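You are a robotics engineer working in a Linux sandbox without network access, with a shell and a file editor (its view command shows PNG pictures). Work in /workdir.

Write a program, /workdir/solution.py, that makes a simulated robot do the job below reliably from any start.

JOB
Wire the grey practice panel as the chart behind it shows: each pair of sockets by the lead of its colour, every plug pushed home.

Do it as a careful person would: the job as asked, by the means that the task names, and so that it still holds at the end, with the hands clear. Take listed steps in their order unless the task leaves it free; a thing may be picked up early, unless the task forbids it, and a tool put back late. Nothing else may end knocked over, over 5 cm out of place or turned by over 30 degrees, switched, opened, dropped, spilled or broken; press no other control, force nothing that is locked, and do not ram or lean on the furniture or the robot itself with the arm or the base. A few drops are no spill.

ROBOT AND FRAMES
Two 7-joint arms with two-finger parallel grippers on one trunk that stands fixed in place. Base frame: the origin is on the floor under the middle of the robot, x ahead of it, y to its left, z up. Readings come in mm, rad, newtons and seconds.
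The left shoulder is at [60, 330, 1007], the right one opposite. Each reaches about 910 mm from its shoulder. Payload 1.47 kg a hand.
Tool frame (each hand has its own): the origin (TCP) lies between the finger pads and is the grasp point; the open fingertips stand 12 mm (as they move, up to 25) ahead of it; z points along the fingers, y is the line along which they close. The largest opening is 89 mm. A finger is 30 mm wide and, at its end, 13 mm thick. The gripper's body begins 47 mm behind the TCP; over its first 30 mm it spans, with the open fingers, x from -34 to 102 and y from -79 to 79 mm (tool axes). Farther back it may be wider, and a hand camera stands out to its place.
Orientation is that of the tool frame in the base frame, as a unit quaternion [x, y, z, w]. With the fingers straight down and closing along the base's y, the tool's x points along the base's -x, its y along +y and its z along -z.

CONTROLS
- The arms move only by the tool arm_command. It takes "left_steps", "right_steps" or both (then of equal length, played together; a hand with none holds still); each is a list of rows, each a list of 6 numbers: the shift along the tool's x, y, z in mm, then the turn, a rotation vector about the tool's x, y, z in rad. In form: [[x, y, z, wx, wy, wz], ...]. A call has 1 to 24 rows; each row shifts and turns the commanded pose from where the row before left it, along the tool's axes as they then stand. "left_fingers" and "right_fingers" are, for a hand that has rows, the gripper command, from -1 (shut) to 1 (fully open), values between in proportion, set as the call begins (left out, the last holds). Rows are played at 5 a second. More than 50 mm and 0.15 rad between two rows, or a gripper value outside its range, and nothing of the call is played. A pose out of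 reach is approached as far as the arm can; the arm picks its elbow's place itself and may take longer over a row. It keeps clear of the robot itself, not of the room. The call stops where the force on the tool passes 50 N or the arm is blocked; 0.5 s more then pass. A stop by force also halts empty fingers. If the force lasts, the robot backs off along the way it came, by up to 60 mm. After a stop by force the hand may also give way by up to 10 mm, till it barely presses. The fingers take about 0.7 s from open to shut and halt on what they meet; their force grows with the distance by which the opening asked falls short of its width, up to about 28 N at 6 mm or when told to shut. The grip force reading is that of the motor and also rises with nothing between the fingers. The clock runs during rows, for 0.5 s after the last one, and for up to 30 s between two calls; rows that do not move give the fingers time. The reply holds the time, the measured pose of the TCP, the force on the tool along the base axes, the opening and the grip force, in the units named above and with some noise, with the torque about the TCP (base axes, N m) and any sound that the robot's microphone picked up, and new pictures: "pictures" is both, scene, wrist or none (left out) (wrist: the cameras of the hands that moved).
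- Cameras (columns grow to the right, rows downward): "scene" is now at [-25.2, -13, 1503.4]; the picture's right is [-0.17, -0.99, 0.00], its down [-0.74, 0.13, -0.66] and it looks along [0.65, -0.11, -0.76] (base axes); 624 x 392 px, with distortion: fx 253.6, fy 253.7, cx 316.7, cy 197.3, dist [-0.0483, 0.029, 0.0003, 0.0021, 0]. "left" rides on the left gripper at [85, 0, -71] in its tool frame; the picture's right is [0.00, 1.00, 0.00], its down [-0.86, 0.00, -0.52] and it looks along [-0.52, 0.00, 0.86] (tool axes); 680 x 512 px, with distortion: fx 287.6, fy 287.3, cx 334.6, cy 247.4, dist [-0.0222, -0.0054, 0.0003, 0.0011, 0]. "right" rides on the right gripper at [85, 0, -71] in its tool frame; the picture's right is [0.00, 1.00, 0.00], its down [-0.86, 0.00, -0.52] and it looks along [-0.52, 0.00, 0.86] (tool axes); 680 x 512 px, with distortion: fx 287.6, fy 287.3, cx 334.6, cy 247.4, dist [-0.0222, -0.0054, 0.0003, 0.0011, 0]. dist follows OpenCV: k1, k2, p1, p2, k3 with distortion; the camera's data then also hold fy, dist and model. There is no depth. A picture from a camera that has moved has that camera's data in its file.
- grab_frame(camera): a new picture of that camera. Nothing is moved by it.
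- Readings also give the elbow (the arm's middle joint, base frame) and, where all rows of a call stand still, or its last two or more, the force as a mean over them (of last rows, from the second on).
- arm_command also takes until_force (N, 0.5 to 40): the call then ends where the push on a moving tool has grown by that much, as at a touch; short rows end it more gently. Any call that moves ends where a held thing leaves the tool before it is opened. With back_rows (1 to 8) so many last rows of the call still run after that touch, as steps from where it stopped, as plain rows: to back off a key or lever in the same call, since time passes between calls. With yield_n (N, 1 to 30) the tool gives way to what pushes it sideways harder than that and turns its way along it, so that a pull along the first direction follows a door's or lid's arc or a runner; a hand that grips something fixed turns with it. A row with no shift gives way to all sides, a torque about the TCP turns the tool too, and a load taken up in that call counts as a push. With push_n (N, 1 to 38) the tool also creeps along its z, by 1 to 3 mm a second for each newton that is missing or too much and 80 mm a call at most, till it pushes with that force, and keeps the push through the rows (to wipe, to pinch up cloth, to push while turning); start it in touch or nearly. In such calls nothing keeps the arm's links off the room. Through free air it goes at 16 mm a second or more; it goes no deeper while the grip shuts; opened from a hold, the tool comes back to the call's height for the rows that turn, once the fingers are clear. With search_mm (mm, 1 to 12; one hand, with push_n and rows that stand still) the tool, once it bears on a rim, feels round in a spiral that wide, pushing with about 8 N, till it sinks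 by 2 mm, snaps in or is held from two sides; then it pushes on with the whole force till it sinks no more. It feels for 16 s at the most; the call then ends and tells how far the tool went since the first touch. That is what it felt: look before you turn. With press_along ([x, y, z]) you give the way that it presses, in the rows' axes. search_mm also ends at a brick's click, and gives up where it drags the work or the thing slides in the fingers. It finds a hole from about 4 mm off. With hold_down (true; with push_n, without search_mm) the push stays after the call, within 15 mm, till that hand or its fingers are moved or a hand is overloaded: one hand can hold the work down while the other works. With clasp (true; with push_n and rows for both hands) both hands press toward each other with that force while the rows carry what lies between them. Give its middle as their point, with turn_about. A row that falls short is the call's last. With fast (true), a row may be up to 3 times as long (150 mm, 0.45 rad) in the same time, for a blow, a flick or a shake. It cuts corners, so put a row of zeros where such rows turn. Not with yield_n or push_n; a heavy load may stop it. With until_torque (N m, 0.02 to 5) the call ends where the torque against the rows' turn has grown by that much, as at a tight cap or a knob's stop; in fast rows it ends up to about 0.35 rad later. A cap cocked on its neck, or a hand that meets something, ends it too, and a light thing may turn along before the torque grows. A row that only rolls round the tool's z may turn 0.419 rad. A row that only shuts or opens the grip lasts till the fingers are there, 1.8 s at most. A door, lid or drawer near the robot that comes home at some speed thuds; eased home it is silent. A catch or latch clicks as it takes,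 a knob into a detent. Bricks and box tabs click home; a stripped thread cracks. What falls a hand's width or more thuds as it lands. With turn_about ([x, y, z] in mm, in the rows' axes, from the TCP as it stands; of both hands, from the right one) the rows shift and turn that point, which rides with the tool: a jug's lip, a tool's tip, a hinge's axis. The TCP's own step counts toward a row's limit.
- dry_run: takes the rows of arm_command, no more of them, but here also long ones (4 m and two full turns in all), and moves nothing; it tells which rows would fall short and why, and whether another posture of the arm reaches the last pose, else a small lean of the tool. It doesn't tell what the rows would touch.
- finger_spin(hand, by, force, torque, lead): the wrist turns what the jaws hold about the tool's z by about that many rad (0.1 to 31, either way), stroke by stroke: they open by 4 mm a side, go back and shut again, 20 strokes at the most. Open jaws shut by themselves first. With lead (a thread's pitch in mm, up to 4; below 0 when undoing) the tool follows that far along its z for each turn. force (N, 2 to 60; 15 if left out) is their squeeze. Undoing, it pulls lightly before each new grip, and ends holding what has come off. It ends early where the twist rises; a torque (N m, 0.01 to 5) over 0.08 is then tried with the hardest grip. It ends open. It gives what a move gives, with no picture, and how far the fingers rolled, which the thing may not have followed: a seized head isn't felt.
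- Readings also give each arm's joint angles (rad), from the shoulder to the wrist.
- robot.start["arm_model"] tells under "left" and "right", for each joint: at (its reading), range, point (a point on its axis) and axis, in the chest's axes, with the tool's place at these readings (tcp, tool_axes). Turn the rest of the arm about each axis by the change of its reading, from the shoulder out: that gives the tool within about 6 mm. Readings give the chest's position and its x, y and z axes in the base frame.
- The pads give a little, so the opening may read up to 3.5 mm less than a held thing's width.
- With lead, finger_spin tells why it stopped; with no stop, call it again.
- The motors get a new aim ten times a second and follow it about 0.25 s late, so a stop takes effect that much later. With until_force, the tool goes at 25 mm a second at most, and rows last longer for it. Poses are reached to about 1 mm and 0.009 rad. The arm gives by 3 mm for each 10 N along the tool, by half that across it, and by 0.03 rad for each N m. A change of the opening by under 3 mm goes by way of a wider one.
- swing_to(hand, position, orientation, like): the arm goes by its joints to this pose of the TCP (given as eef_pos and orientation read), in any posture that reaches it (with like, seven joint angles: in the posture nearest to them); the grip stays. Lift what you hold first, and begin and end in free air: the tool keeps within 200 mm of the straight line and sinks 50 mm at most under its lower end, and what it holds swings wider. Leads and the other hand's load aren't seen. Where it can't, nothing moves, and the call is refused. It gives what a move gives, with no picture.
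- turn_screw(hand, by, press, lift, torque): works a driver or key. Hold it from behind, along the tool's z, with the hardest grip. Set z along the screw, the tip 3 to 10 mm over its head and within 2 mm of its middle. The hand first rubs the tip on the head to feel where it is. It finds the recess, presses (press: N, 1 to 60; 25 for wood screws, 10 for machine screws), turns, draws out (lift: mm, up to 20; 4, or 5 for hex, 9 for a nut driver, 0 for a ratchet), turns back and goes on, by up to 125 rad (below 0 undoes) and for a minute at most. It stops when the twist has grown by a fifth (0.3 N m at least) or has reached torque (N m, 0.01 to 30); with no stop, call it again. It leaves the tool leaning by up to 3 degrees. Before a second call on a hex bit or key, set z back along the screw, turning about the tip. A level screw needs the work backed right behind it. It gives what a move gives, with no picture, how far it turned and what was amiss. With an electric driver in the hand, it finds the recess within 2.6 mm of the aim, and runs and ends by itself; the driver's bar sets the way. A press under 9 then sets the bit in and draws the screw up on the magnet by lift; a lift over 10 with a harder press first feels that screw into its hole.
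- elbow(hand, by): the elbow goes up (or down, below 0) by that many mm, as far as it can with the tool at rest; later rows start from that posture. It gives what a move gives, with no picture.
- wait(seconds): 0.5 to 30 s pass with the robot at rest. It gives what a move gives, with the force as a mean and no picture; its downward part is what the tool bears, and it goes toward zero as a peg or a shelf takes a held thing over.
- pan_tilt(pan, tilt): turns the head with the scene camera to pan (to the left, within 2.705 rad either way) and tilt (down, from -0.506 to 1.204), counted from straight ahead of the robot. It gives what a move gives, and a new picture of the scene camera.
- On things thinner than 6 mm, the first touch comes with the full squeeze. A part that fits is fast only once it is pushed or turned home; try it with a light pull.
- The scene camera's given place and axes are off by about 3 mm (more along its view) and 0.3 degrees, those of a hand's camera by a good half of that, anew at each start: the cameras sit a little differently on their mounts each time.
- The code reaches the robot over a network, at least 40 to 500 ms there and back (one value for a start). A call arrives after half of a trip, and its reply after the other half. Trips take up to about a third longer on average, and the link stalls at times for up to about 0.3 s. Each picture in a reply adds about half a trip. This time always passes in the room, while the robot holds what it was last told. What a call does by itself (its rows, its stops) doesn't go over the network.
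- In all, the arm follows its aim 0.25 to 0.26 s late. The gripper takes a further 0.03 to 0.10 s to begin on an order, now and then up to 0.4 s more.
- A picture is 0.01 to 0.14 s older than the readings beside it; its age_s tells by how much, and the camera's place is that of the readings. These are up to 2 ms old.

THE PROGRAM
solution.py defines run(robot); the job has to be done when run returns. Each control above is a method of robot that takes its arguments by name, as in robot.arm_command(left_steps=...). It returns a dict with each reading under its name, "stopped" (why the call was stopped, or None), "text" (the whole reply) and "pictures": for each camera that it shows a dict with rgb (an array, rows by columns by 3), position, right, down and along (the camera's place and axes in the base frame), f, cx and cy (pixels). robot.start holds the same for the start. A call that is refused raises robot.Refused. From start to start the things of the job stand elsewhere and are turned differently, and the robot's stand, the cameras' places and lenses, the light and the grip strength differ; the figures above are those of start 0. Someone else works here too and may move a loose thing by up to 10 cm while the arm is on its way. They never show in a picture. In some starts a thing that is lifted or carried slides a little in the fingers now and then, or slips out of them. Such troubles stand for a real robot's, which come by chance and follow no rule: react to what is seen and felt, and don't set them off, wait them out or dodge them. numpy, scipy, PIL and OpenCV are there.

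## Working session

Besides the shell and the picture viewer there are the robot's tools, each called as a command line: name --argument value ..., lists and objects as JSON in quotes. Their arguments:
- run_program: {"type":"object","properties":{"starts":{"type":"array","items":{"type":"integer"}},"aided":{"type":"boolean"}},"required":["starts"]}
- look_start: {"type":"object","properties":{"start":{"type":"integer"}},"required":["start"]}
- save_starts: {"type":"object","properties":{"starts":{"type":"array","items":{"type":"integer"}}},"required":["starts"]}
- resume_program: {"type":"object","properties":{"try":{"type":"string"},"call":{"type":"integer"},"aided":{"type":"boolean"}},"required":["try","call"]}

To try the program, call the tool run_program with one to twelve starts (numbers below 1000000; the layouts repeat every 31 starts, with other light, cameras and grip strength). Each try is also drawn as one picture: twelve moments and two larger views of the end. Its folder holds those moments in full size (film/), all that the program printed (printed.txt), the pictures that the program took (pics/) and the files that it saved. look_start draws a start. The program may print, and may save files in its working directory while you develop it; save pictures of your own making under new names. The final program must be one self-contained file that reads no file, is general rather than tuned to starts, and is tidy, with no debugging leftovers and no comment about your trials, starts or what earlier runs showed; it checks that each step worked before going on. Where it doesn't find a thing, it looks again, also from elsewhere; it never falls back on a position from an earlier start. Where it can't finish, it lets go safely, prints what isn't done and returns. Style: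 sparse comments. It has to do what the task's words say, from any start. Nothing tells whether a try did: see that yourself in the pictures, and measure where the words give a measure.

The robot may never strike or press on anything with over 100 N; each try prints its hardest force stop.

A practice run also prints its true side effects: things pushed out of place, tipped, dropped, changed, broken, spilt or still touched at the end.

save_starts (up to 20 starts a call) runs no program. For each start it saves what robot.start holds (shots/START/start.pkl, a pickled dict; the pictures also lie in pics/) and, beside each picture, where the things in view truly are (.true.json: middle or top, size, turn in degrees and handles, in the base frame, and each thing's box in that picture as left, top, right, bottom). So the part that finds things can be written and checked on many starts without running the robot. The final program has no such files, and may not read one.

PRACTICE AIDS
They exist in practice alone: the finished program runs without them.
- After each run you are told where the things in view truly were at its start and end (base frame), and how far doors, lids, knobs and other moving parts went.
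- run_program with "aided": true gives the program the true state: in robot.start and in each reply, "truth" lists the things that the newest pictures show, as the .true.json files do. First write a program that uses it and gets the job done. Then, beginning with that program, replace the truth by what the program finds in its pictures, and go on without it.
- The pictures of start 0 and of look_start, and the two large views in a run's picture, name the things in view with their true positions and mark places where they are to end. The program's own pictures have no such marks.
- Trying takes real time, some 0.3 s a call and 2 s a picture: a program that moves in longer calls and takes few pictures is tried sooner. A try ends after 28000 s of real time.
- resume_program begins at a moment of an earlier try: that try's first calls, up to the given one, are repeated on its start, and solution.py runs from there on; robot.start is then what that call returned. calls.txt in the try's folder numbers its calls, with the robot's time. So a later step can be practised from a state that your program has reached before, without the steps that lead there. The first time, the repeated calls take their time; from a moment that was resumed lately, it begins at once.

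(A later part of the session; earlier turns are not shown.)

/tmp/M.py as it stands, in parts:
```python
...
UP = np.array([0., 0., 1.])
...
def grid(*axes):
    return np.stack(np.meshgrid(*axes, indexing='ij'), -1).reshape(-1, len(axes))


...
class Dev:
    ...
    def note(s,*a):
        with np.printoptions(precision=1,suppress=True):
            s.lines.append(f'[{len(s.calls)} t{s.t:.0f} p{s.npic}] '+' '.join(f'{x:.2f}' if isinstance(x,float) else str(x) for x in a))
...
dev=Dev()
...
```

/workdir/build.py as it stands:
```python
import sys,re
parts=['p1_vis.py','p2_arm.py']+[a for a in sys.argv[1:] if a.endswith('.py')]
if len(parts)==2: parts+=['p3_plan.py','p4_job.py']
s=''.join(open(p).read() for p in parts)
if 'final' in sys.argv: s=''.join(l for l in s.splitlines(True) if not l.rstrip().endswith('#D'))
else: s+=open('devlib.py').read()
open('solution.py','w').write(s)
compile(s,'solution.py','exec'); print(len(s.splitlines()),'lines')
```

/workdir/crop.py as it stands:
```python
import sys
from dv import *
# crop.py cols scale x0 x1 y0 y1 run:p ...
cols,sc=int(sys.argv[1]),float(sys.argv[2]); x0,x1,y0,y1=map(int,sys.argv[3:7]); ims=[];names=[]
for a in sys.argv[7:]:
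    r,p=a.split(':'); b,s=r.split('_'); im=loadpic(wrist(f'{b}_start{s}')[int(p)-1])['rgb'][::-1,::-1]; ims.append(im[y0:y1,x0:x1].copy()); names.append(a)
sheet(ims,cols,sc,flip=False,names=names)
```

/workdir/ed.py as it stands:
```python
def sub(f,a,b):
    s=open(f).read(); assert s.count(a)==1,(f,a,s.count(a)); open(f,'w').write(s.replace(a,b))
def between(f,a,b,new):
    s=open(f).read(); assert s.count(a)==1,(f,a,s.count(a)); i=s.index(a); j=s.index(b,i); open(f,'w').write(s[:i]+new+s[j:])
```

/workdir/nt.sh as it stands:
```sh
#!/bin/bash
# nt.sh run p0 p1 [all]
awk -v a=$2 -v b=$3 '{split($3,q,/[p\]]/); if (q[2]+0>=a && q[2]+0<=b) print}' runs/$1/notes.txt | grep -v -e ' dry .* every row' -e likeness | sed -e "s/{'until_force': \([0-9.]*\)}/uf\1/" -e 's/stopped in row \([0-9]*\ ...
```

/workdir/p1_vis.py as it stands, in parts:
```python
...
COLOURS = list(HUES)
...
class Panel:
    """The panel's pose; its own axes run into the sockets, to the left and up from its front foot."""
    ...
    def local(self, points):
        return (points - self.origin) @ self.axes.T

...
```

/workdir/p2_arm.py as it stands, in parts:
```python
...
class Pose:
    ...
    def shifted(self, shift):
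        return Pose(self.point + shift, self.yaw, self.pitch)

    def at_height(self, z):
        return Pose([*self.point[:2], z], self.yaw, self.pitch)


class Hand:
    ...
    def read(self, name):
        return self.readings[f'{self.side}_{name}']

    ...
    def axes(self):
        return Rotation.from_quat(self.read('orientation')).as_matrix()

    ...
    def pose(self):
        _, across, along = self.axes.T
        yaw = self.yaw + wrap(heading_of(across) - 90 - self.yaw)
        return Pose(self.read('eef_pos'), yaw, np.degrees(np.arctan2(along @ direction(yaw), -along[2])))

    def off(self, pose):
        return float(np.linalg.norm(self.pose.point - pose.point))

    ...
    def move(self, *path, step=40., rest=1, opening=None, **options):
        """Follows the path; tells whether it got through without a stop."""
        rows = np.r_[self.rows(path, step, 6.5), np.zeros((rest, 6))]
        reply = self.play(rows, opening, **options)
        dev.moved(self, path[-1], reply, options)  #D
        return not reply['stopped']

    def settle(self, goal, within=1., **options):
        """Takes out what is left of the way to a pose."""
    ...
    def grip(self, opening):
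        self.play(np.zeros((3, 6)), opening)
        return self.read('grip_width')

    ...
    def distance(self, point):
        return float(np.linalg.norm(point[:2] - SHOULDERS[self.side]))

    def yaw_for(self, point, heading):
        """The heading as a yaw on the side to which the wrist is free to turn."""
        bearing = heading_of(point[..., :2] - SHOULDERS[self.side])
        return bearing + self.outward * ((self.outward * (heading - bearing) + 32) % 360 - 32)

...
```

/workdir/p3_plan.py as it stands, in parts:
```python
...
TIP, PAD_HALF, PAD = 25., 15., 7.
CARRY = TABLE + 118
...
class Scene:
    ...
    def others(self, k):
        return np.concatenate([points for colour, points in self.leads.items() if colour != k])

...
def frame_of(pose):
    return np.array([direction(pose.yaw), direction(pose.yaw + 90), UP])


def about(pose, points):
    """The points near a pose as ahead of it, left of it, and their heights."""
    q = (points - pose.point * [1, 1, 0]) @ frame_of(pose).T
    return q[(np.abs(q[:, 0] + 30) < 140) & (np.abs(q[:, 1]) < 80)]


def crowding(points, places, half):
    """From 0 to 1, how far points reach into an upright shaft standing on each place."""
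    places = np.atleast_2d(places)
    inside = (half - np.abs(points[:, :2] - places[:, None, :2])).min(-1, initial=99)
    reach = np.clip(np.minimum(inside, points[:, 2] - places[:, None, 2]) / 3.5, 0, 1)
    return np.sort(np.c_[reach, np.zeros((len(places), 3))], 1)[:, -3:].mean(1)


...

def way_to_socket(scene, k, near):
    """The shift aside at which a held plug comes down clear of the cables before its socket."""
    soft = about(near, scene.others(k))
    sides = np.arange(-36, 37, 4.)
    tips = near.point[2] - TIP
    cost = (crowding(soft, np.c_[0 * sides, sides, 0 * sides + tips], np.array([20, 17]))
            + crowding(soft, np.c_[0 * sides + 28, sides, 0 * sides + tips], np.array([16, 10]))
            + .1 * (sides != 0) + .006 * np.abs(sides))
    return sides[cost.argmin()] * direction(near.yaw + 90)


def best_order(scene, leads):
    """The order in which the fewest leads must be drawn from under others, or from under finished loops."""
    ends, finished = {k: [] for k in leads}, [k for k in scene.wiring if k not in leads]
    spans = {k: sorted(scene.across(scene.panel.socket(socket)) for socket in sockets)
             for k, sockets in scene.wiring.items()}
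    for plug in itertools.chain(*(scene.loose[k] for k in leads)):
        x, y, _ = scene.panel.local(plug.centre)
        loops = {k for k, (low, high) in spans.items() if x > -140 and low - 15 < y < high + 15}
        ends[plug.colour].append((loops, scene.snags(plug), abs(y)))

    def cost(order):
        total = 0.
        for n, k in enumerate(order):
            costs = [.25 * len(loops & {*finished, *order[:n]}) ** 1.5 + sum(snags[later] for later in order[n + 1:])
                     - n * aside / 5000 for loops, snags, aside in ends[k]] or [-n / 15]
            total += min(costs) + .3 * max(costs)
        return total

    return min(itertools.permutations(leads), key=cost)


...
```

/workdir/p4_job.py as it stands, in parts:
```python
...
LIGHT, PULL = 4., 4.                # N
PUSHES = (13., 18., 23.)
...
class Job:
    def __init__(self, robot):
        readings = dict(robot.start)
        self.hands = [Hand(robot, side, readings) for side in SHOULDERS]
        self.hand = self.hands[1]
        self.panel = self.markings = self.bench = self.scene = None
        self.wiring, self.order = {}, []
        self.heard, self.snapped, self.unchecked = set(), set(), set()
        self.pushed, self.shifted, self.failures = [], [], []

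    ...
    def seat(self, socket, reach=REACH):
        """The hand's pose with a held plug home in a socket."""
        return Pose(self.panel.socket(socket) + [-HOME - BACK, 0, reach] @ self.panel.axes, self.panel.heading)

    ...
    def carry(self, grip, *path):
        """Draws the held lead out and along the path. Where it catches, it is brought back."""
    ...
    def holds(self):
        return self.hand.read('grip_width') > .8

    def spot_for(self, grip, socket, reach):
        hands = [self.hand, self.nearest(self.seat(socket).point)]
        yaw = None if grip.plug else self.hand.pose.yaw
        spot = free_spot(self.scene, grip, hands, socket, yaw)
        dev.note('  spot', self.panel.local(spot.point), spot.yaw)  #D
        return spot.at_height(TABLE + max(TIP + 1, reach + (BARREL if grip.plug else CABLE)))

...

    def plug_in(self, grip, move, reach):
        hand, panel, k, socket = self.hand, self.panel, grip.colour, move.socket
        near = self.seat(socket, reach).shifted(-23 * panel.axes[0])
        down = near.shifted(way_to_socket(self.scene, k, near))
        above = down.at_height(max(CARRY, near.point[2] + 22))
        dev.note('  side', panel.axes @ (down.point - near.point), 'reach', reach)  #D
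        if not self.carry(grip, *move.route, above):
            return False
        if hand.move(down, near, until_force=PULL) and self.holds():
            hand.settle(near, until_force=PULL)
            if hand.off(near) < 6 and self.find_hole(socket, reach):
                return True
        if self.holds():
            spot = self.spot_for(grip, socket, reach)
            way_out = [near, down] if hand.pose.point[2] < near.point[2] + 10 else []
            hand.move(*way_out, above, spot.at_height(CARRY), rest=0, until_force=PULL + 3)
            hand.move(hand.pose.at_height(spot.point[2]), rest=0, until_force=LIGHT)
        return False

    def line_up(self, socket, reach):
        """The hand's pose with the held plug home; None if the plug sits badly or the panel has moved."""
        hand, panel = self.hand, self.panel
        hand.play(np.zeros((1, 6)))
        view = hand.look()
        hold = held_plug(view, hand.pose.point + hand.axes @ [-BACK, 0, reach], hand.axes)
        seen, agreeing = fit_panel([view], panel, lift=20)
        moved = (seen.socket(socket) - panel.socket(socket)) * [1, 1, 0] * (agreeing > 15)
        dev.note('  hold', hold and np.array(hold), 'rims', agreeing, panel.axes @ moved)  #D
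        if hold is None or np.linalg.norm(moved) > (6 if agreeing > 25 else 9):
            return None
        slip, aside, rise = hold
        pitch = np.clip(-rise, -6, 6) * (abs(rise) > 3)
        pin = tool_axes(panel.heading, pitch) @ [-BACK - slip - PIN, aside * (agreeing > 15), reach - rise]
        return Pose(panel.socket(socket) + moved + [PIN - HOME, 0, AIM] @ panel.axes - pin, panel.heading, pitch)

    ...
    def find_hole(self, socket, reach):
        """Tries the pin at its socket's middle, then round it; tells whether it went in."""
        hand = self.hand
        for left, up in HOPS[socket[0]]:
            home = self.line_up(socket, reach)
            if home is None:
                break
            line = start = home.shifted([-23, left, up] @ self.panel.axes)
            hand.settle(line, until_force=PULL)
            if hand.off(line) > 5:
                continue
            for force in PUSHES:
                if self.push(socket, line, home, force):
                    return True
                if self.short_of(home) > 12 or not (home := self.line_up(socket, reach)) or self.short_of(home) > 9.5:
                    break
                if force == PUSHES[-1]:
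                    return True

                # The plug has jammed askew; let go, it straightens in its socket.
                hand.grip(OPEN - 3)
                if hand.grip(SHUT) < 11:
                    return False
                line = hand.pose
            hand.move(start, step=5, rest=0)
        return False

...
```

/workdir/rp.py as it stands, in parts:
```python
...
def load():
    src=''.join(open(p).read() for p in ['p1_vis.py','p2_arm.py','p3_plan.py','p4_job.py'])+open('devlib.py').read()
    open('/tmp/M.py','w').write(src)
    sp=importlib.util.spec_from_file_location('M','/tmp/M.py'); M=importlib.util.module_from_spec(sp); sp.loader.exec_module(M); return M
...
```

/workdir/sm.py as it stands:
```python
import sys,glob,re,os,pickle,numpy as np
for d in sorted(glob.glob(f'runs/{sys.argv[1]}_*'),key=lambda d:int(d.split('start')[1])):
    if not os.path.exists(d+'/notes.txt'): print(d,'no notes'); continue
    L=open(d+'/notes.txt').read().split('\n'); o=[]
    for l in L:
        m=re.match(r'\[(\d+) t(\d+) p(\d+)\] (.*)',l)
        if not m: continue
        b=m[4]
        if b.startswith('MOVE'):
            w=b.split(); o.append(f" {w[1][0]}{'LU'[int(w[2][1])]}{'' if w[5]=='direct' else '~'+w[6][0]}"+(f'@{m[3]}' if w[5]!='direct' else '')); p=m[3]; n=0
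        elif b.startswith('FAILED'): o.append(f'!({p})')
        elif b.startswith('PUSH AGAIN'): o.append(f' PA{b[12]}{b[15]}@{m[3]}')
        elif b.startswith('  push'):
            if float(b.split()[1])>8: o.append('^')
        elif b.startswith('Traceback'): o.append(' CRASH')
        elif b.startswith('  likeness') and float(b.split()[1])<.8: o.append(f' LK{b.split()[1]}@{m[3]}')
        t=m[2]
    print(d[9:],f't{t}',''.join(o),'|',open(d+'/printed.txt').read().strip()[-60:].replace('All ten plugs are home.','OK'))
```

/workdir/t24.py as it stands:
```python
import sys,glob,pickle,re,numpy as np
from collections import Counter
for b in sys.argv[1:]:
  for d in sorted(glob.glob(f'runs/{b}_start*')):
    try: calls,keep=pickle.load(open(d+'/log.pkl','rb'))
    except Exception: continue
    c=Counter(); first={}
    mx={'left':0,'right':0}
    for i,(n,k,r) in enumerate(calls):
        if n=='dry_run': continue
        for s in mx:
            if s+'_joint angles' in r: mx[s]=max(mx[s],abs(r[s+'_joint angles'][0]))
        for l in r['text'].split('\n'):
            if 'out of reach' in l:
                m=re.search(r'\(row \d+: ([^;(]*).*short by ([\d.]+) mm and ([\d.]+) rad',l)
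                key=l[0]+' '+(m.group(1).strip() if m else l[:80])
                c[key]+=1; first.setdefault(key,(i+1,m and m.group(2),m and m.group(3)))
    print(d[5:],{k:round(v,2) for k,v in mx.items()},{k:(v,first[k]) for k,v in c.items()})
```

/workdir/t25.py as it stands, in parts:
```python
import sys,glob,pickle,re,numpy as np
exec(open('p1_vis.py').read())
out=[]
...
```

```bash
cd /workdir && python3 sm.py 019 | grep start34 | cut -c1-300; python3 sm.py 016 | grep start34 | cut -c1-300; cat > t26.py <<'E'
import sys,glob,pickle,re,numpy as np
exec(open('p1_vis.py').read())
# course of a lead in panel coords at a scene
for a in sys.argv[2:]:
    r,p=a.split(':'); b,s=r.split('_')
    calls,keep=pickle.load(open(f'runs/{b}_start{s}/log.pkl','rb'))
    sc=[k for k in keep if k[0]=='scene' and k[2]<=int(p)][-1][3]; panel=Panel(*sc['panel'])
    q=panel.local(sc['leads'][COLOURS.index(sys.argv[1])])
    o=[]
    for y in range(44,-125,-22):
        m=np.abs(q[:,1]-y)<3
        o.append('%d:(%s)'%(y,'%d,%d'%tuple(np.median(q[m][:,[0,2]],0)-[0,30]) if m.any() else '-'))
    print(a,' '.join(o))
E
python3 t26.py yellow 019_34:23 019_34:33 019_34:35 019_34:45 019_34:58 020_61:27 020_61:37 020_61:45 020_40:27 020_40:37 020_54:24 020_54:33 020_55:24 020_55:33 020_58:23 016_35:33 016_60:37 019_47:43
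```

```text
start34 t1347  yL yU rL rU oL PA03@41 PA03@44 PA03@47 PA03@50 oU gL PA02@66 PA02@69 PA02@72 PA02@75 gU bL bU CRASH | every plug would go home. Not done: green in lower socket 3.
start34 t1435  yL yU rL rU oL PA03@41 PA03@44 PA03@47 oU gL PA02@63 PA02@66 PA02@69 gU^^ bL bU PA04@101 CRASH | Not done: orange in lower socket 4, green in lower socket 3.
019_34:23 44:(-69,30) 22:(-55,42) 0:(-35,55) -22:(-25,56) -44:(-23,54) -66:(-) -88:(-21,60) -110:(-14,64)
019_34:33 44:(-66,30) 22:(-50,40) 0:(-) -22:(-19,51) -44:(-20,51) -66:(-20,54) -88:(-20,58) -110:(-13,64)
019_34:35 44:(-66,30) 22:(-50,40) 0:(-) -22:(-19,51) -44:(-20,51) -66:(-20,54) -88:(-20,58) -110:(-13,64)
019_34:45 44:(-64,6) 22:(-50,8) 0:(-30,1) -22:(-12,-2) -44:(-3,-5) -66:(-) -88:(-3,15) -110:(-3,42)
019_34:58 44:(-65,6) 22:(-46,2) 0:(-31,3) -22:(-12,-1) -44:(-4,-5) -66:(-) -88:(-3,14) -110:(-3,39)
020_61:27 44:(-61,2) 22:(-57,5) 0:(-47,9) -22:(-38,9) -44:(-27,9) -66:(-22,13) -88:(-21,22) -110:(-22,32)
020_61:37 44:(-61,2) 22:(-58,6) 0:(-48,9) -22:(-37,8) -44:(-27,8) -66:(-22,14) -88:(-21,23) -110:(-22,31)
020_61:45 44:(-55,0) 22:(-43,0) 0:(-32,0) -22:(-16,-4) -44:(-5,-5) -66:(-) -88:(-3,8) -110:(-10,22)
020_40:27 44:(-63,0) 22:(-60,0) 0:(-52,-3) -22:(-46,-7) -44:(-43,-11) -66:(-43,-6) -88:(-36,9) -110:(-28,26)
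020_40:37 44:(-62,0) 22:(-58,-1) 0:(-51,-4) -22:(-45,-8) -44:(-43,-12) -66:(-42,-8) -88:(-35,8) -110:(-29,23)
020_54:24 44:(-68,-7) 22:(-73,-7) 0:(-76,-4) -22:(-76,-2) -44:(-77,0) -66:(-69,9) -88:(-52,23) -110:(-24,44)
020_54:33 44:(-68,-7) 22:(-73,-6) 0:(-76,-4) -22:(-76,-1) -44:(-78,0) -66:(-72,8) -88:(-51,23) -110:(-20,44)
020_55:24 44:(-68,-5) 22:(-73,-5) 0:(-75,-4) -22:(-76,-1) -44:(-77,0) -66:(-70,8) -88:(-50,25) -110:(-24,45)
020_55:33 44:(-67,-5) 22:(-73,-5) 0:(-75,-5) -22:(-75,-2) -44:(-77,0) -66:(-70,8) -88:(-50,24) -110:(-23,46)
020_58:23 44:(-117,-5) 22:(-188,-10) 0:(-195,-18) -22:(-199,-21) -44:(-202,-19) -66:(-203,-18) -88:(-202,-19) -110:(-198,-20)
016_35:33 44:(-67,-12) 22:(-62,-14) 0:(-41,-14) -22:(-17,-9) -44:(-4,3) -66:(-4,16) -88:(-2,28) -110:(-3,46)
016_60:37 44:(-62,4) 22:(-59,9) 0:(-54,14) -22:(-47,20) -44:(-38,35) -66:(-30,39) -88:(-21,46) -110:(-11,56)
019_47:43 44:(-65,4) 22:(-65,11) 0:(-61,20) -22:(-53,32) -44:(-44,41) -66:(-28,37) -88:(-10,36) -110:(-1,40)
```

```bash
cd /workdir && python3 - <<'E'
import pickle,re
calls,keep=pickle.load(open('runs/020_start57/log.pkl','rb'))
L=open('runs/020_start57/notes.txt').read().split('\n')
n=[int(l[1:].split()[0]) for l in L if ' p25] ' in l and 'hold' in l][0]
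for i in range(n-3,n+5):
    nm,k,r=calls[i]; print(i+1,nm,k.get('right_fingers'),r.get('right_grip_width'),r.get('right_ft_force'),r.get('stopped'))
E
./nt.sh 020_start62 37 52 | cut -c1-200; python3 crop.py 3 1.2 90 590 0 400 020_57:24 020_57:25 020_62:41 020_62:45 020_62:48 020_62:50
```

```text
111 arm_command None 12.2 [-1.8, -0.1, 0.0] stopped in row 13 (right hand): the force on the tool changed by as much as was asked; the commanded pose now lies on the row's line, as far along as the tool got
112 arm_command None 12.2 [-0.1, -2.5, -2.1] None
113 grab_frame None None None None
114 arm_command -0.6179775280898876 16.3 [0.0, 0.3, 0.1] None
115 arm_command -1.0 0.2 [-0.2, -1.2, 2.8] None
116 arm_command -0.550561797752809 20.1 [0.0, 0.3, -0.5] None
117 arm_command None 20.1 [-0.2, -0.7, -0.2] None
118 arm_command -1.0 0.0 [0.3, -0.2, -0.3] None
[183 p38] SURVEY [ 704.5 -153.1 740. ] 0.24 seated 00:-0.1/-1.1/0.81 12:-0.1/-1.8/0.73 03:0.1/-0.7/0.72 01:0.3/-0.3/0.64 14:0.1/-1.0/0.70
[183 p38] loose o(-187,110,6.5 h86 t0 0.93) g(-88,-152,5.9 h4 t0 0.92) g(-86,-188,5.7 h2 t0 0.87) b(-94,229,6.0 h23 t0 0.90) b(-80,197,6.1 h21 t0 0.90)
[183 p38] order ogb []
[185 p38] swung right [ 329.1 -380.2 1030.3] [-0.188, -0.716, 0.002, 2.468, 0.003, 1.391, -2.281] None 8, 0.003, 1.391, -2.281]|right_elbow: [-90.3, -298.0, 1263.1]|chest position: [0.0, -0.0, 1007.1]
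[186 p38] dry left left hand would fall short: row 7 (row 7: the arm is stretched; short by 27.0 mm and 0.0 rad; no clear posture reaches the last pose from here; it doe
[187 p38] MOVE orange (1, 0) left shift plug 1.32 [-187.7 101.6 6.5] yaw 86 []
[190 p39] closer [-0.2 0.1 0. ] turn 0.04 pitch 0.00 cost 0.00 0.00 entry [0. 0. 0.] exit [0. 0. 1.] z 766.00 0.90
[195 p39] width 12.90
[195 p39] spot [-153.8 -23.5 0. ] 0.20
[204 p39] swung left [ 330.3 379.7 1030.3] [-0.173, -0.714, -0.007, 2.466, -0.005, 1.389, -2.271] None 0, 2.466, 0.002, 1.389, -2.281]|right_elbow: [-90.9, -299.8, 1261.8]|chest position: [0.1, -0.0, 
[210 p42] SURVEY [ 704.3 -152.7 740. ] 0.15 seated 00:-0.1/-0.5/0.85 12:-0.3/-0.9/0.67 03:-0.1/-0.2/0.68 01:0.4/-0.4/0.71 14:0.3/-0.8/0.62
[210 p42] loose o(-143,-10,8.7 h55 t3 0.85) g(-85,-188,5.7 h2 t0 0.90) g(-87,-153,5.6 h5 t0 0.83) b(-94,228,6.2 h23 t0 0.90) b(-80,197,6.1 h21 t0 0.90)
[210 p42] order ogb []
[212 p42] swung right [ 329.1 -380.2 1029.4] [-0.187, -0.716, 0.0, 2.47, 0.003, 1.389, -2.283] None 7, 0.003, 1.389, -2.283]|right_elbow: [-87.0, -300.1, 1262.9]|chest position: [0.1, -0.0, 1007.1]|ch
[213 p42] dry left left hand would fall short: row 7 (row 7: the arm is stretched; short by 20.0 mm and 0.0 rad; no clear posture reaches the last pose from here; it doe
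[214 p42] MOVE orange (1, 0) left shift plug 1.54 [-148.2 -17.8 8.2] yaw 56 []
[217 p43] closer [-0.2 0.2 0.4] turn 0.46 pitch 3.62 cost 0.00 0.00 entry [0. 0. 0.] exit [0. 0. 1.] z 768.03 0.82
[221 p43] width 12.90
[221 p43] spot [-165.6 59.7 0. ] 30.20
[226 p43] mv l [473.5 -93.6 766. ] 30 err [ 0.9 -1. -0.3] 0.1 F [1. 0.7 1.2] w 12.90 uf4.0 STOP r3
[235 p46] SURVEY [ 704.5 -152.6 740. ] 0.22 seated 00:-0.2/-1.1/0.78 12:-0.1/-1.1/0.71 03:0.1/-0.7/0.69 01:0.3/-0.0/0.65 14:0.2/-0.1/0.77
[235 p46] loose o(-156,65,5.9 h54 t0 0.94) g(-88,-152,5.9 h4 t0 0.90) g(-86,-187,5.9 h2 t0 0.87) b(-94,230,5.8 h23 t0 0.94) b(-80,198,5.8 h21 t0 0.93)
[235 p46] order ogb []
[236 p46] MOVE orange (1, 0) left direct plug 0.26 [-161.4 59. 6.5] yaw 55 []
[239 p47] closer [-0.1 0.1 0. ] turn 0.06 pitch 0.00 cost 0.00 0.00 entry [0. 0. 0.] exit [0. 0. 1.] z 766.00 0.93
[244 p47] width 12.90
[244 p47] side [0. 0. 0.] reach 20.10
[252 p48] hold [-0.1 -0.4 7.3] rims 52 [0.3 0.1 0. ]
[256 p48] push 25.03 [-2. 0.4 -0.4]
[259 p49] hold [ 0.6 -0.5 5.8] rims 58 [ 0.7 -0.3 0. ]
[263 p49] push 23.04 [-0. 1. -0.5]
[266 p50] hold [ 0.9 -0.5 5.8] rims 55 [ 0.9 -0.2 0. ]
[269 p50] push 23.51 [-0.5 -0.4 0.4]
[272 p51] hold [ 0.1 -0.4 6.2] rims 55 [ 0.5 -0.1 0. ]
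[276 p51] push 21.28 [1.7 0.4 0.4]
[279 p52] hold [ 0.4 -0.7 5.8] rims 58 [ 0.4 -0.1 0. ]
[283 p52] push 21.38 [ 1.6 2.5 -0.3]
```

View /workdir/v/a.png

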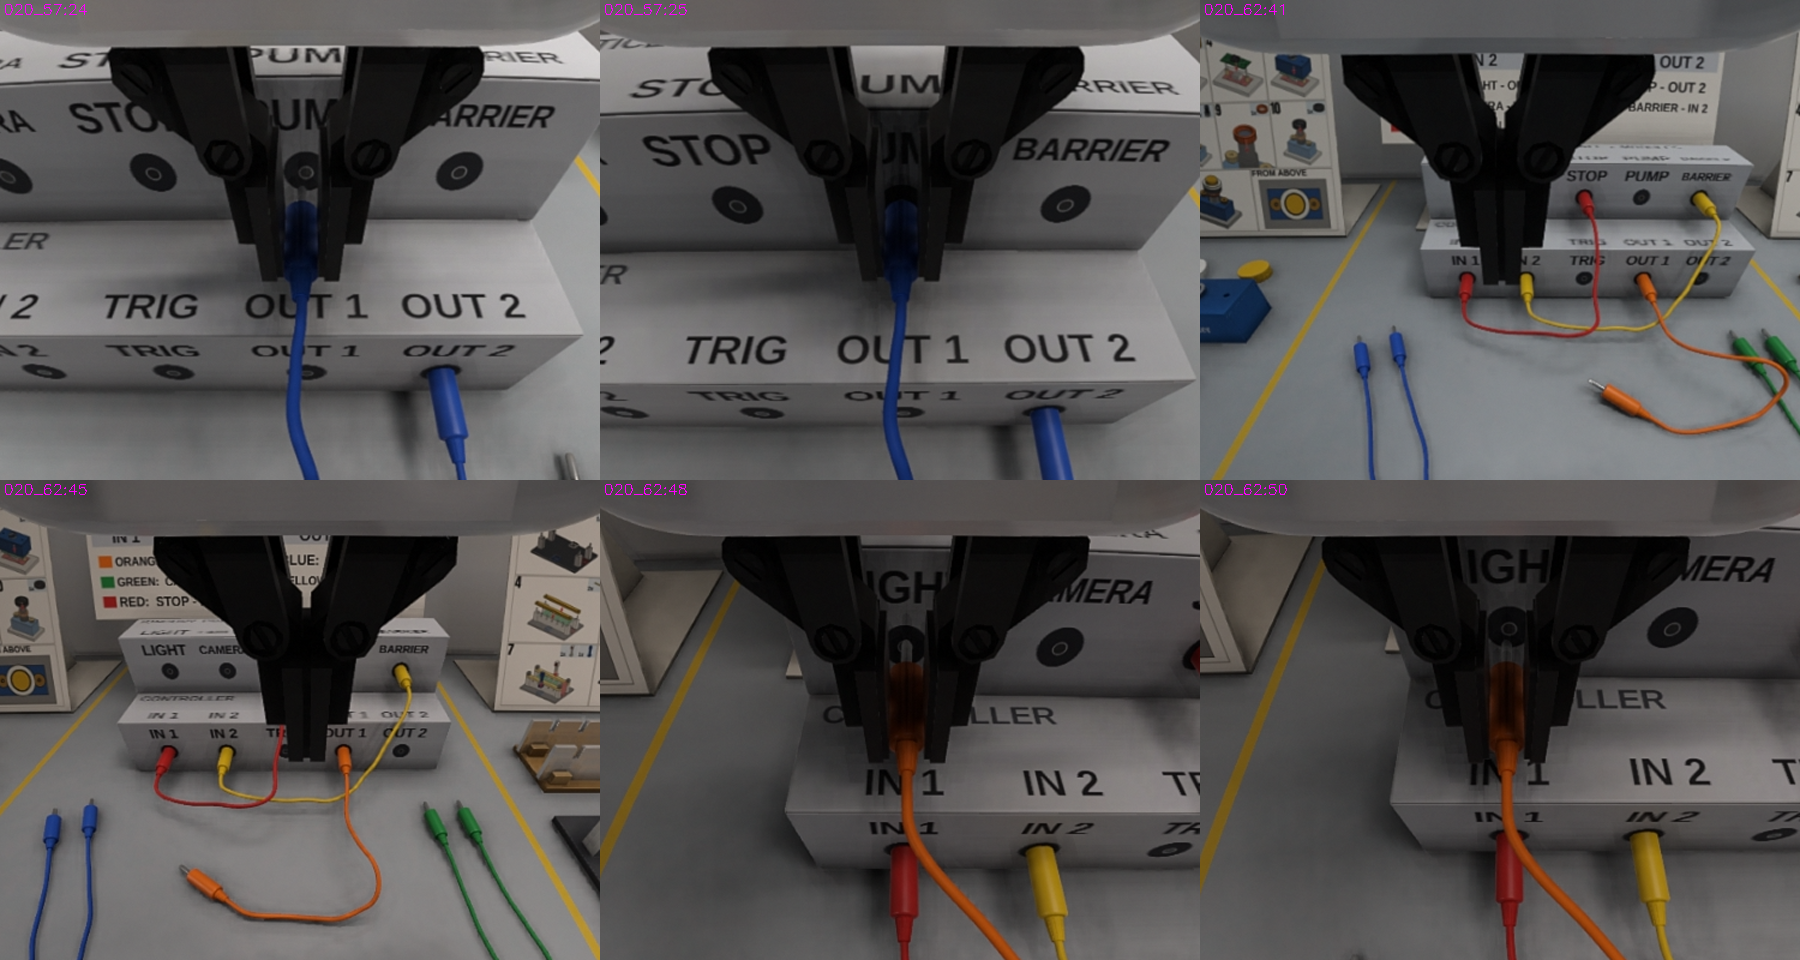

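```bash
cd /workdir && python3 - <<'E'
import pickle,re
calls,keep=pickle.load(open('runs/020_start62/log.pkl','rb'))
for i in (185,212,235,255,262,275):
    nm,k,r=calls[i]; print(i+1,nm,r.get('left_eef_pos'),r.get('left_elbow'),r.get('left_joint angles'),[l for l in r['text'].split('\n') if 'reach' in l or 'short' in l])
E
./nt.sh 020_start62 53 64 | cut -c1-220; python3 t24.py 020
```

```text
186 dry_run None None None ['left hand would fall short: row 7 (row 7: the arm is stretched; short by 27.0 mm and 0.0 rad; no clear posture reaches the last pose from here; it does with the tool turned by [0.0, -0.262, 0.0] rad about the base axes)']
213 dry_run None None None ['left hand would fall short: row 7 (row 7: the arm is stretched; short by 20.0 mm and 0.0 rad; no clear posture reaches the last pose from here; it does with the tool turned by [0.0, -0.262, 0.0] rad about the base axes)']
236 dry_run None None None ['every row is in reach']
256 arm_command [659.4, -19.9, 853.2] [317.1, 187.7, 1052.0] [0.435, 1.255, 0.38, 0.398, -0.302, 1.604, -2.559] ['left hand out of reach, approached as far as the arm can: row 1 (row 1: the arm is stretched; short by 4.0 mm and 0.0 rad)']
263 arm_command [661.2, -19.5, 852.3] [318.1, 192.4, 1059.5] [0.438, 1.213, 0.295, 0.471, -0.22, 1.559, -2.569] ['left hand out of reach, approached as far as the arm can: row 1 (row 1: the arm is stretched; short by 3.0 mm and 0.0 rad)']
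276 arm_command [663.2, -17.8, 855.1] [317.7, 187.5, 1050.5] [0.457, 1.255, 0.257, 0.38, -0.192, 1.599, -2.583] ['left hand out of reach, approached as far as the arm can: row 3 (row 3: the arm is stretched; short by 4.0 mm and 0.0 rad)']
[286 p53] hold [ 0.4 -0.2 5.8] rims 56 [ 0.4 -0.1 0. ]
[288 p53] push 23.61 [-0.6 0. -0. ]
[289 p53] spot [-153.8 -24.1 0. ] 0.20
[291 p53] mv l [ 487.3 -178.6 766.6] -0 err [-0.9 1.9 -0.1] 0.1 F [0. 0. 0.2] w 12.90 uf4.0 STOP r3
[291 p53] FAILED
[296 p53] swung left [ 329.6 379.7 1029.9] [-0.178, -0.717, -0.003, 2.47, -0.002, 1.388, -2.274] None 8, 0.002, 1.389, -2.281]|right_elbow: [-88.6, -304.8, 1266.5]|chest position: [0.1, -0.0, 1007.1]|chest axes: [[1.0, 0
[302 p56] SURVEY [ 704.6 -152.3 740. ] 0.14 seated 00:0.0/-0.4/0.81 12:-0.2/0.5/0.64 03:-0.2/-0.5/0.68 01:0.1/-0.3/0.68 14:0.2/-0.6/0.64
[302 p56] loose o(-140,-18,6.4 h32 t0 0.94) g(-85,-188,5.6 h3 t0 0.88) g(-87,-154,5.5 h5 t0 0.85) b(-80,196,6.2 h21 t0 0.88) b(-94,228,6.2 h23 t0 0.88)
[302 p56] order ogb []
[303 p56] MOVE orange (1, 0) right direct plug 0.18 [-147.5 -23.3 6.5] yaw 32 []
[306 p57] closer [0. 0. 0.] turn -0.06 pitch 0.00 cost 0.00 0.00 entry [0. 0. 0.] exit [0. 0. 1.] z 766.00 0.95
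[310 p57] width 12.90
[310 p57] side [0. 0. 0.] reach 20.49
[319 p58] hold [ 1.6 -1. 0. ] rims 57 [ 0.6 -1. 0. ]
[321 p58] mv r [693.7 -20.3 857.5] 0 err [-12.2 -0.2 -1.4] 0.1 F [-0.1 0.4 -1. ] w 12.90 13.00 STOP r15
[321 p58] push 0.19 [22.8 -0.2 -1.4]
[330 p61] SURVEY [ 704.6 -151.9 740. ] 0.15 seated 00:-0.3/-0.7/0.85 12:0.1/-1.2/0.72 03:0.0/-0.5/0.59 10:0.2/-1.4/0.71 01:0.2/-0.7/0.71 14:-0.1/-0.7/0.65
[330 p61] loose g(-86,-189,5.9 h3 t0 0.86) g(-88,-154,6.1 h5 t0 0.85) b(-80,196,6.2 h22 t0 0.89) b(-94,228,6.2 h23 t0 0.84)
[330 p61] order gb []
[331 p61] MOVE green (0, 2) right direct plug 0.10 [ -94.9 -189.5 6.5] yaw 3 [(-172, -194), (-126, 154), (-137, 19)]
[334 p62] closer [0.2 0. 0. ] turn -0.05 pitch 0.00 cost 0.00 0.00 entry [0. 0. 0.] exit [0. 0. 1.] z 766.00 0.87
[339 p62] width 13.10
[339 p62] side [ -0. -20. 0.] reach 19.90
[353 p63] hold [ 1.4 -0.7 0.6] rims 24 [ 0.1 -1.2 0. ]
[357 p63] mv r [ 628.9 -152.5 790.3] 0 err [-11.7 -0.3 -0.5] 0.1 F [-2.1 0.2 3. ] w 13.10 13.00 STOP r17
[357 p63] push -0.28 [23.3 -0.2 -0.5]
[362 p63] swung right [ 329.2 -380.5 1029.8] [-0.204, -0.717, 0.012, 2.47, 0.01, 1.389, -2.295] None 47, 0.01, 1.389, -2.295]|right_elbow: [-91.2, -297.7, 1262.7]|chest position: [0.1, -0.0, 1007.1]|chest axes: [[1.0, 0.
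020_start34 {'left': 0.85, 'right': 2.23} {'l the arm is stretched': (2, (29, '14.0', '0.035'))}
020_start40 {'left': 0.97, 'right': 1.99} {'l the arm is stretched': (4, (219, '10.0', '0.017'))}
020_start53 {'left': 2.38, 'right': 1.31} {'l the arm is stretched': (2, (34, '12.0', '0.0'))}
020_start54 {'left': 0.78, 'right': 2.44} {'l the arm is stretched': (3, (29, '17.0', '0.035'))}
020_start55 {'left': 2.55, 'right': 0.92} {'r the arm is stretched': (2, (87, '10.0', '0.017'))}
020_start56 {'left': 0.83, 'right': 2.01} {'l the arm is stretched': (3, (218, '15.0', '0.035'))}
020_start57 {'left': 2.52, 'right': 1.06} {'l the arm is stretched': (2, (90, '13.0', '0.035')), 'r the arm is stretched': (1, (198, '20.0', '0.0'))}
020_start58 {'left': 2.01, 'right': 3.02} {}
020_start59 {'left': 0.75, 'right': 2.87} {'l the arm is stretched': (6, (65, '15.0', '0.0'))}
020_start61 {'left': 0.76, 'right': 1.25} {'l the arm is stretched': (4, (322, '14.0', '0.035'))}
020_start62 {'left': 0.78, 'right': 2.74} {'l the arm is stretched': (11, (234, '20.0', '0.035'))}
020_start65 {'left': 0.85, 'right': 2.24} {'l the arm is stretched': (3, (29, '14.0', '0.035'))}
```

```bash
cd /workdir && python3 - <<'E'
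from ed import *
f='p3_plan.py'
between(f,"def way_to_socket(","def best_order(",'''def way_to_socket(scene, k, near, otherwise):
    """The way down to a pose before a socket: past the cables there, or in from beneath one that hugs the face."""
    soft = about(near, scene.others(k))
    shafts = grid([0, *range(-32, -81, -8)], np.arange(-36, 37, 4.), [near.point[2] - TIP])
    beneath = shafts[:, 0] < 0
    cost = (crowding(soft, shafts, np.array([20, 17])) + 3 * crowding(soft, shafts + [28, 0, 0], np.array([16, 10]))
            + .1 * (shafts[:, 1] != 0) + np.abs(shafts) @ [.003, .006, 0] + 1.1 * beneath)
    best = np.argmin(cost + 9 * otherwise * (beneath == beneath[cost.argmin()]))
    low = near.shifted(-9 * UP * beneath[best])
    down = low.shifted(shafts[best, :2] @ frame_of(near)[:2])
    return [down.at_height(max(CARRY, near.point[2] + 22)), down, *[low] * int(beneath[best]), near]


''')
f='p4_job.py'
between(f,"    def plug_in(self, grip, move, reach):","    def line_up(",'''    def plug_in(self, grip, move, reach):
        hand, socket = self.hand, move.socket
        near = self.seat(socket, reach).shifted(-23 * self.panel.axes[0])
        way = way_to_socket(self.scene, grip.colour, near, self.stuck.count(socket) % 2)
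        dev.note('  side', self.panel.axes @ (way[1].point - near.point), 'reach', reach)  #D
        if not self.carry(grip, *move.route, way[0]):
            return False
        if hand.move(*way[1:], until_force=PULL) and self.holds():
            hand.settle(near, until_force=PULL)
            if hand.off(near) < 6 and self.find_hole(socket, reach):
                return True
        if self.holds():
            spot = self.spot_for(grip, socket, reach)
            way_out = way[::-1] if hand.off(near) < 20 else way[1::-1] if hand.off(way[0]) > 30 else []
            hand.move(*way_out, spot.at_height(CARRY), rest=0, until_force=PULL + 3)
            hand.move(hand.pose.at_height(spot.point[2]), rest=0, until_force=LIGHT)
        return False

''')
sub(f,"""                if force == PUSHES[-1]:
                    return True
""","""                if force == PUSHES[-1]:
                    self.stuck.append(socket)
                    hand.move(start, step=5, rest=0)
                    return False
""")
sub(f,"self.pushed, self.shifted, self.failures = [], [], []","self.pushed, self.shifted, self.stuck, self.failures = [], [], [], []")
sub(f,"pitch = np.clip(-rise, -6, 6) * (abs(rise) > 3)","pitch = np.clip(-rise, -6 * (hand.distance(hand.pose.point) < 660), 6) * (abs(rise) > 3)")
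E
cat > x_test.py <<'E'


_moves=Job.by_each_hand
def _beh(self,cost,grip,socket,direct):
    ms=_moves(self,cost,grip,socket,direct)
    ends=self.wiring[grip.colour]
    for m in ms:
        turn=abs(m.hand.yaw_for(grip.pose.point,grip.pose.yaw)-self.panel.heading)
        if turn>200 and grip.plug is not None and direct and any(e in self.scene.seated for e in ends) and COLOURS[grip.colour] in ('yellow','orange'): m.cost-=2.6
    return ms
Job.by_each_hand=_beh
_open=Job.open_ends
def _oe(self):
    if {(0,1),(0,2),(0,3)}<=self.snapped: self.unchecked=set(); return []
    return _open(self)
Job.open_ends=_oe
E
python3 build.py p3_plan.py p4_job.py x_test.py
```

```text
1621 lines
```

run_program --starts '[34,61,40,65,47,60]' --aided true

```text
start 34: the program ran to its end; ended at 724 s after 258 calls; force stops 0; side effects: none; picture: runs/021_start34/film.png
truly, at the start (base frame, mm): blue lead middle [439.0, 113.0, 743.0]; blue plug middle [533.0, 80.0, 746.0], turned -120.0 degrees; blue plug middle [516.0, 49.0, 746.0], turned -120.0 degrees; red lead middle [388.0, -37.0, 743.0]; red plug middle [489.0, -32.0, 746.0], turned -97.0 degrees; red plug middle [484.0, -66.0, 746.0], turned -97.0 degrees; yellow lead middle [374.0, -152.0, 744.0]; yellow plug middle [470.0, -110.0, 746.0], turned -77.0 degrees; yellow plug middle [468.0, -145.0, 746.0], turned -70.0 degrees; orange lead middle [379.0, -201.0, 744.0]; orange plug middle [473.0, -190.0, 746.0], turned -94.0 degrees; orange plug middle [482.0, -215.0, 746.0], turned -90.0 degrees; green lead middle [349.0, -308.0, 743.0]; green plug middle [440.0, -266.0, 746.0], turned -75.0 degrees; green plug middle [449.0, -300.0, 746.0], turned -75.0 degrees; brass spacer middle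 [378.0, 215.0, 749.0], turned -90.0 degrees
truly, at the end (base frame, mm): blue lead middle [439.0, 113.0, 743.0]; blue plug middle [533.0, 80.0, 746.0], turned -120.0 degrees; blue plug middle [516.0, 49.0, 746.0], turned -120.0 degrees; red lead middle [542.0, -117.0, 772.0]; red plug middle [580.0, -30.0, 770.0], turned -90.0 degrees; red plug middle [644.0, -162.0, 836.0], turned -91.0 degrees; yellow lead middle [573.0, -182.0, 812.0]; yellow plug middle [580.0, -96.0, 770.0], turned -90.0 degrees; yellow plug middle [643.0, -294.0, 836.0], turned 89.0 degrees; orange lead middle [584.0, -126.0, 807.0]; orange plug middle [578.0, -227.0, 770.0], turned -91.0 degrees; orange plug middle [645.0, -30.0, 836.0], turned 90.0 degrees; green lead middle [444.0, -120.0, 747.0]; green plug middle [408.0, 18.0, 747.0], turned -2.0 degrees; green plug middle [579.0, -162.0, 770.0], turned -91.0 degrees; camera foot middle [418.0, 385.0, 773.0], turned -90.0 degrees
All ten plugs are home.

start 61: the program ran to its end; ended at 779 s after 319 calls; force stops 0; side effects: none; picture: runs/021_start61/film.png
truly, at the start (base frame, mm): blue lead middle [458.0, 204.0, 743.0]; blue plug middle [556.0, 186.0, 746.0], turned -111.0 degrees; blue plug middle [544.0, 153.0, 746.0], turned -111.0 degrees; red lead middle [436.0, 70.0, 743.0]; red plug middle [535.0, 80.0, 746.0], turned -94.0 degrees; red plug middle [533.0, 45.0, 746.0], turned -94.0 degrees; yellow lead middle [444.0, -48.0, 743.0]; yellow plug middle [535.0, -7.0, 746.0], turned -76.0 degrees; yellow plug middle [544.0, -41.0, 746.0], turned -76.0 degrees; orange lead middle [444.0, -107.0, 743.0]; orange plug middle [540.0, -80.0, 746.0], turned -84.0 degrees; orange plug middle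 [544.0, -115.0, 746.0], turned -84.0 degrees; green lead middle [429.0, -164.0, 743.0]; green plug middle [528.0, -178.0, 746.0], turned -109.0 degrees; green plug middle [517.0, -211.0, 746.0], turned -109.0 degrees; brass spacer middle [428.0, 315.0, 749.0], turned -90.0 degrees
truly, at the end (base frame, mm): blue lead middle [458.0, 204.0, 743.0]; blue plug middle [556.0, 186.0, 746.0], turned -111.0 degrees; blue plug middle [544.0, 153.0, 747.0], turned -110.0 degrees; red lead middle [569.0, 20.0, 782.0]; red plug middle [597.0, 118.0, 770.0], turned -85.0 degrees; red plug middle [670.0, -9.0, 836.0], turned -87.0 degrees; yellow lead middle [598.0, -49.0, 782.0]; yellow plug middle [679.0, -141.0, 836.0], turned -86.0 degrees; yellow plug middle [601.0, 52.0, 770.0], turned -86.0 degrees; orange lead middle [566.0, 29.0, 786.0]; orange plug middle [661.0, 123.0, 836.0], turned -86.0 degrees; orange plug middle [609.0, -79.0, 770.0], turned -87.0 degrees; green lead middle [467.0, 24.0, 764.0]; green plug middle [605.0, -13.0, 770.0], turned -87.0 degrees; green plug middle [418.0, 150.0, 747.0], turned -176.0 degrees; brass spacer middle [428.0, 370.0, 749.0], turned -90.0 degrees
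All ten plugs are home.

start 40: the program ran to its end; ended at 686 s after 245 calls; force stops 0; side effects: none; picture: runs/021_start40/film.png
truly, at the start (base frame, mm): blue lead middle [429.0, 177.0, 743.0]; blue plug middle [526.0, 156.0, 746.0], turned -112.0 degrees; blue plug middle [513.0, 124.0, 746.0], turned -112.0 degrees; red lead middle [413.0, -2.0, 743.0]; red plug middle [510.0, 27.0, 746.0], turned -83.0 degrees; red plug middle [514.0, -8.0, 746.0], turned -83.0 degrees; yellow lead middle [384.0, -91.0, 743.0]; yellow plug middle [479.0, -58.0, 746.0], turned -81.0 degrees; yellow plug middle [484.0, -93.0, 746.0], turned -81.0 degrees; orange lead middle [373.0, -205.0, 743.0]; orange plug middle [451.0, -142.0, 746.0], turned -62.0 degrees; orange plug middle [468.0, -173.0, 747.0], turned -62.0 degrees; green lead middle [421.0, -234.0, 744.0]; green plug middle [517.0, -260.0, 746.0], turned -117.0 degrees; green plug middle [502.0, -291.0, 746.0], turned -116.0 degrees; brass spacer middle [378.0, 265.0, 749.0], turned -90.0 degrees
truly, at the end (base frame, mm): blue lead middle [429.0, 177.0, 743.0]; blue plug middle [526.0, 156.0, 746.0], turned -112.0 degrees; blue plug middle [513.0, 124.0, 746.0], turned -112.0 degrees; red lead middle [532.0, -65.0, 785.0]; red plug middle [628.0, -98.0, 836.0], turned 92.0 degrees; red plug middle [560.0, 33.0, 770.0], turned -88.0 degrees; yellow lead middle [554.0, -135.0, 781.0]; yellow plug middle [631.0, -230.0, 836.0], turned -89.0 degrees; yellow plug middle [561.0, -33.0, 770.0], turned -88.0 degrees; orange lead middle [540.0, -56.0, 791.0]; orange plug middle [625.0, 34.0, 836.0], turned -89.0 degrees; orange plug middle [564.0, -165.0, 770.0], turned -89.0 degrees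; green lead middle [426.0, -58.0, 762.0]; green plug middle [563.0, -99.0, 770.0], turned -89.0 degrees; green plug middle [384.0, 72.0, 747.0], turned -179.0 degrees; brass spacer middle [378.0, 320.0, 749.0], turned -90.0 degrees
All ten plugs are home.

start 65: the program ran to its end; ended at 661 s after 276 calls; force stops 0; side effects: none; picture: runs/021_start65/film.png
truly, at the start (base frame, mm): blue lead middle [439.0, 113.0, 743.0]; blue plug middle [533.0, 80.0, 746.0], turned -120.0 degrees; blue plug middle [516.0, 49.0, 746.0], turned -120.0 degrees; red lead middle [388.0, -37.0, 743.0]; red plug middle [489.0, -32.0, 746.0], turned -97.0 degrees; red plug middle [484.0, -66.0, 746.0], turned -97.0 degrees; yellow lead middle [374.0, -152.0, 744.0]; yellow plug middle [470.0, -110.0, 746.0], turned -77.0 degrees; yellow plug middle [468.0, -145.0, 746.0], turned -70.0 degrees; orange lead middle [379.0, -201.0, 744.0]; orange plug middle [473.0, -190.0, 746.0], turned -94.0 degrees; orange plug middle [482.0, -215.0, 746.0], turned -90.0 degrees; green lead middle [349.0, -308.0, 743.0]; green plug middle [440.0, -266.0, 746.0], turned -75.0 degrees; green plug middle [449.0, -300.0, 746.0], turned -75.0 degrees; track bed middle [428.0, -555.0, 779.0], turned -90.0 degrees
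truly, at the end (base frame, mm): blue lead middle [439.0, 113.0, 743.0]; blue plug middle [533.0, 80.0, 746.0], turned -120.0 degrees; blue plug middle [516.0, 49.0, 746.0], turned -120.0 degrees; red lead middle [544.0, -116.0, 779.0]; red plug middle [644.0, -162.0, 836.0], turned 89.0 degrees; red plug middle [581.0, -30.0, 770.0], turned -90.0 degrees; yellow lead middle [577.0, -181.0, 810.0]; yellow plug middle [580.0, -96.0, 770.0], turned -90.0 degrees; yellow plug middle [643.0, -294.0, 836.0], turned 89.0 degrees; orange lead middle [565.0, -122.0, 793.0]; orange plug middle [579.0, -227.0, 770.0], turned -91.0 degrees; orange plug middle [646.0, -30.0, 836.0], turned 89.0 degrees; green lead middle [446.0, -126.0, 748.0]; green plug middle [413.0, 10.0, 747.0], turned 0.0 degrees; green plug middle [579.0, -162.0, 770.0], turned -90.0 degrees; camera foot middle [418.0, 385.0, 773.0], turned -90.0 degrees
All ten plugs are home.

start 47: the program ran to its end; ended at 918 s after 379 calls; force stops 0; side effects: none; picture: runs/021_start47/film.png
truly, at the start (base frame, mm): blue lead middle [384.0, 240.0, 743.0]; blue plug middle [477.0, 277.0, 746.0], turned -78.0 degrees; blue plug middle [484.0, 242.0, 746.0], turned -78.0 degrees; red lead middle [389.0, 162.0, 743.0]; red plug middle [488.0, 178.0, 746.0], turned -91.0 degrees; red plug middle [487.0, 143.0, 746.0], turned -91.0 degrees; yellow lead middle [392.0, 59.0, 743.0]; yellow plug middle [487.0, 91.0, 746.0], turned -82.0 degrees; yellow plug middle [492.0, 56.0, 746.0], turned -82.0 degrees; orange lead middle [367.0, -2.0, 743.0]; orange plug middle [466.0, 11.0, 746.0], turned -92.0 degrees; orange plug middle [465.0, -24.0, 746.0], turned -92.0 degrees; green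 lead middle [433.0, -178.0, 743.0]; green plug middle [505.0, -109.0, 746.0], turned -56.0 degrees; green plug middle [525.0, -138.0, 746.0], turned -56.0 degrees; brass spacer middle [378.0, 415.0, 749.0], turned -90.0 degrees
truly, at the end (base frame, mm): blue lead middle [503.0, 29.0, 781.0]; blue plug middle [617.0, 27.0, 836.0], turned -94.0 degrees; blue plug middle [547.0, -34.0, 770.0], turned -94.0 degrees; red lead middle [525.0, 136.0, 779.0]; red plug middle [566.0, 229.0, 770.0], turned -93.0 degrees; red plug middle [621.0, 93.0, 836.0], turned -94.0 degrees; yellow lead middle [535.0, 56.0, 795.0]; yellow plug middle [561.0, 163.0, 770.0], turned -93.0 degrees; yellow plug middle [612.0, -38.0, 836.0], turned -94.0 degrees; orange lead middle [526.0, 144.0, 792.0]; orange plug middle [552.0, 32.0, 770.0], turned -94.0 degrees; orange plug middle [631.0, 225.0, 836.0], turned 86.0 degrees; green lead middle [427.0, 154.0, 751.0]; green plug middle [556.0, 98.0, 770.0], turned 86.0 degrees; green plug middle [395.0, 296.0, 749.0], turned -178.0 degrees; brass spacer middle [378.0, 415.0, 749.0], turned -90.0 degrees
All ten plugs are home.

start 60: the program ran to its end; ended at 1454 s after 627 calls; force stops 0; side effects: none; picture: runs/021_start60/film.png
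truly, at the start (base frame, mm): blue lead middle [444.0, 114.0, 743.0]; blue plug middle [541.0, 138.0, 746.0], turned -87.0 degrees; blue plug middle [543.0, 103.0, 746.0], turned -87.0 degrees; red lead middle [410.0, 12.0, 743.0]; red plug middle [512.0, 39.0, 746.0], turned -77.0 degrees; red plug middle [503.0, 15.0, 746.0], turned -74.0 degrees; yellow lead middle [426.0, -77.0, 747.0]; yellow plug middle [521.0, -47.0, 746.0], turned 111.0 degrees; yellow plug middle [521.0, -84.0, 747.0], turned 83.0 degrees; orange lead middle [456.0, -145.0, 743.0]; orange plug middle [554.0, -125.0, 746.0], turned -89.0 degrees; orange plug middle [555.0, -160.0, 746.0], turned -89.0 degrees; green lead middle [496.0, -281.0, 743.0]; green plug middle [594.0, -266.0, 746.0], turned -92.0 degrees; green plug middle [593.0, -301.0, 746.0], turned -92.0 degrees; track bed middle [478.0, -505.0, 779.0], turned -90.0 degrees
truly, at the end (base frame, mm): blue lead middle [581.0, -82.0, 791.0]; blue plug middle [608.0, -148.0, 770.0], turned -89.0 degrees; blue plug middle [672.0, -81.0, 836.0], turned 91.0 degrees; red lead middle [569.0, 34.0, 772.0]; red plug middle [604.0, 116.0, 770.0], turned -89.0 degrees; red plug middle [671.0, -15.0, 836.0], turned -89.0 degrees; yellow lead middle [594.0, -60.0, 778.0]; yellow plug middle [673.0, -147.0, 835.0], turned 132.0 degrees; yellow plug middle [605.0, 49.0, 770.0], turned 92.0 degrees; orange lead middle [572.0, 26.0, 788.0]; orange plug middle [669.0, 117.0, 836.0], turned -89.0 degrees; orange plug middle [607.0, -82.0, 770.0], turned -89.0 degrees; green lead middle [471.0, 2.0, 760.0]; green plug middle [606.0, -16.0, 770.0], turned -89.0 degrees; green plug middle [426.0, 118.0, 747.0], turned -176.0 degrees; brass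 spacer middle [428.0, 320.0, 749.0], turned -90.0 degrees
All ten plugs are home.
```

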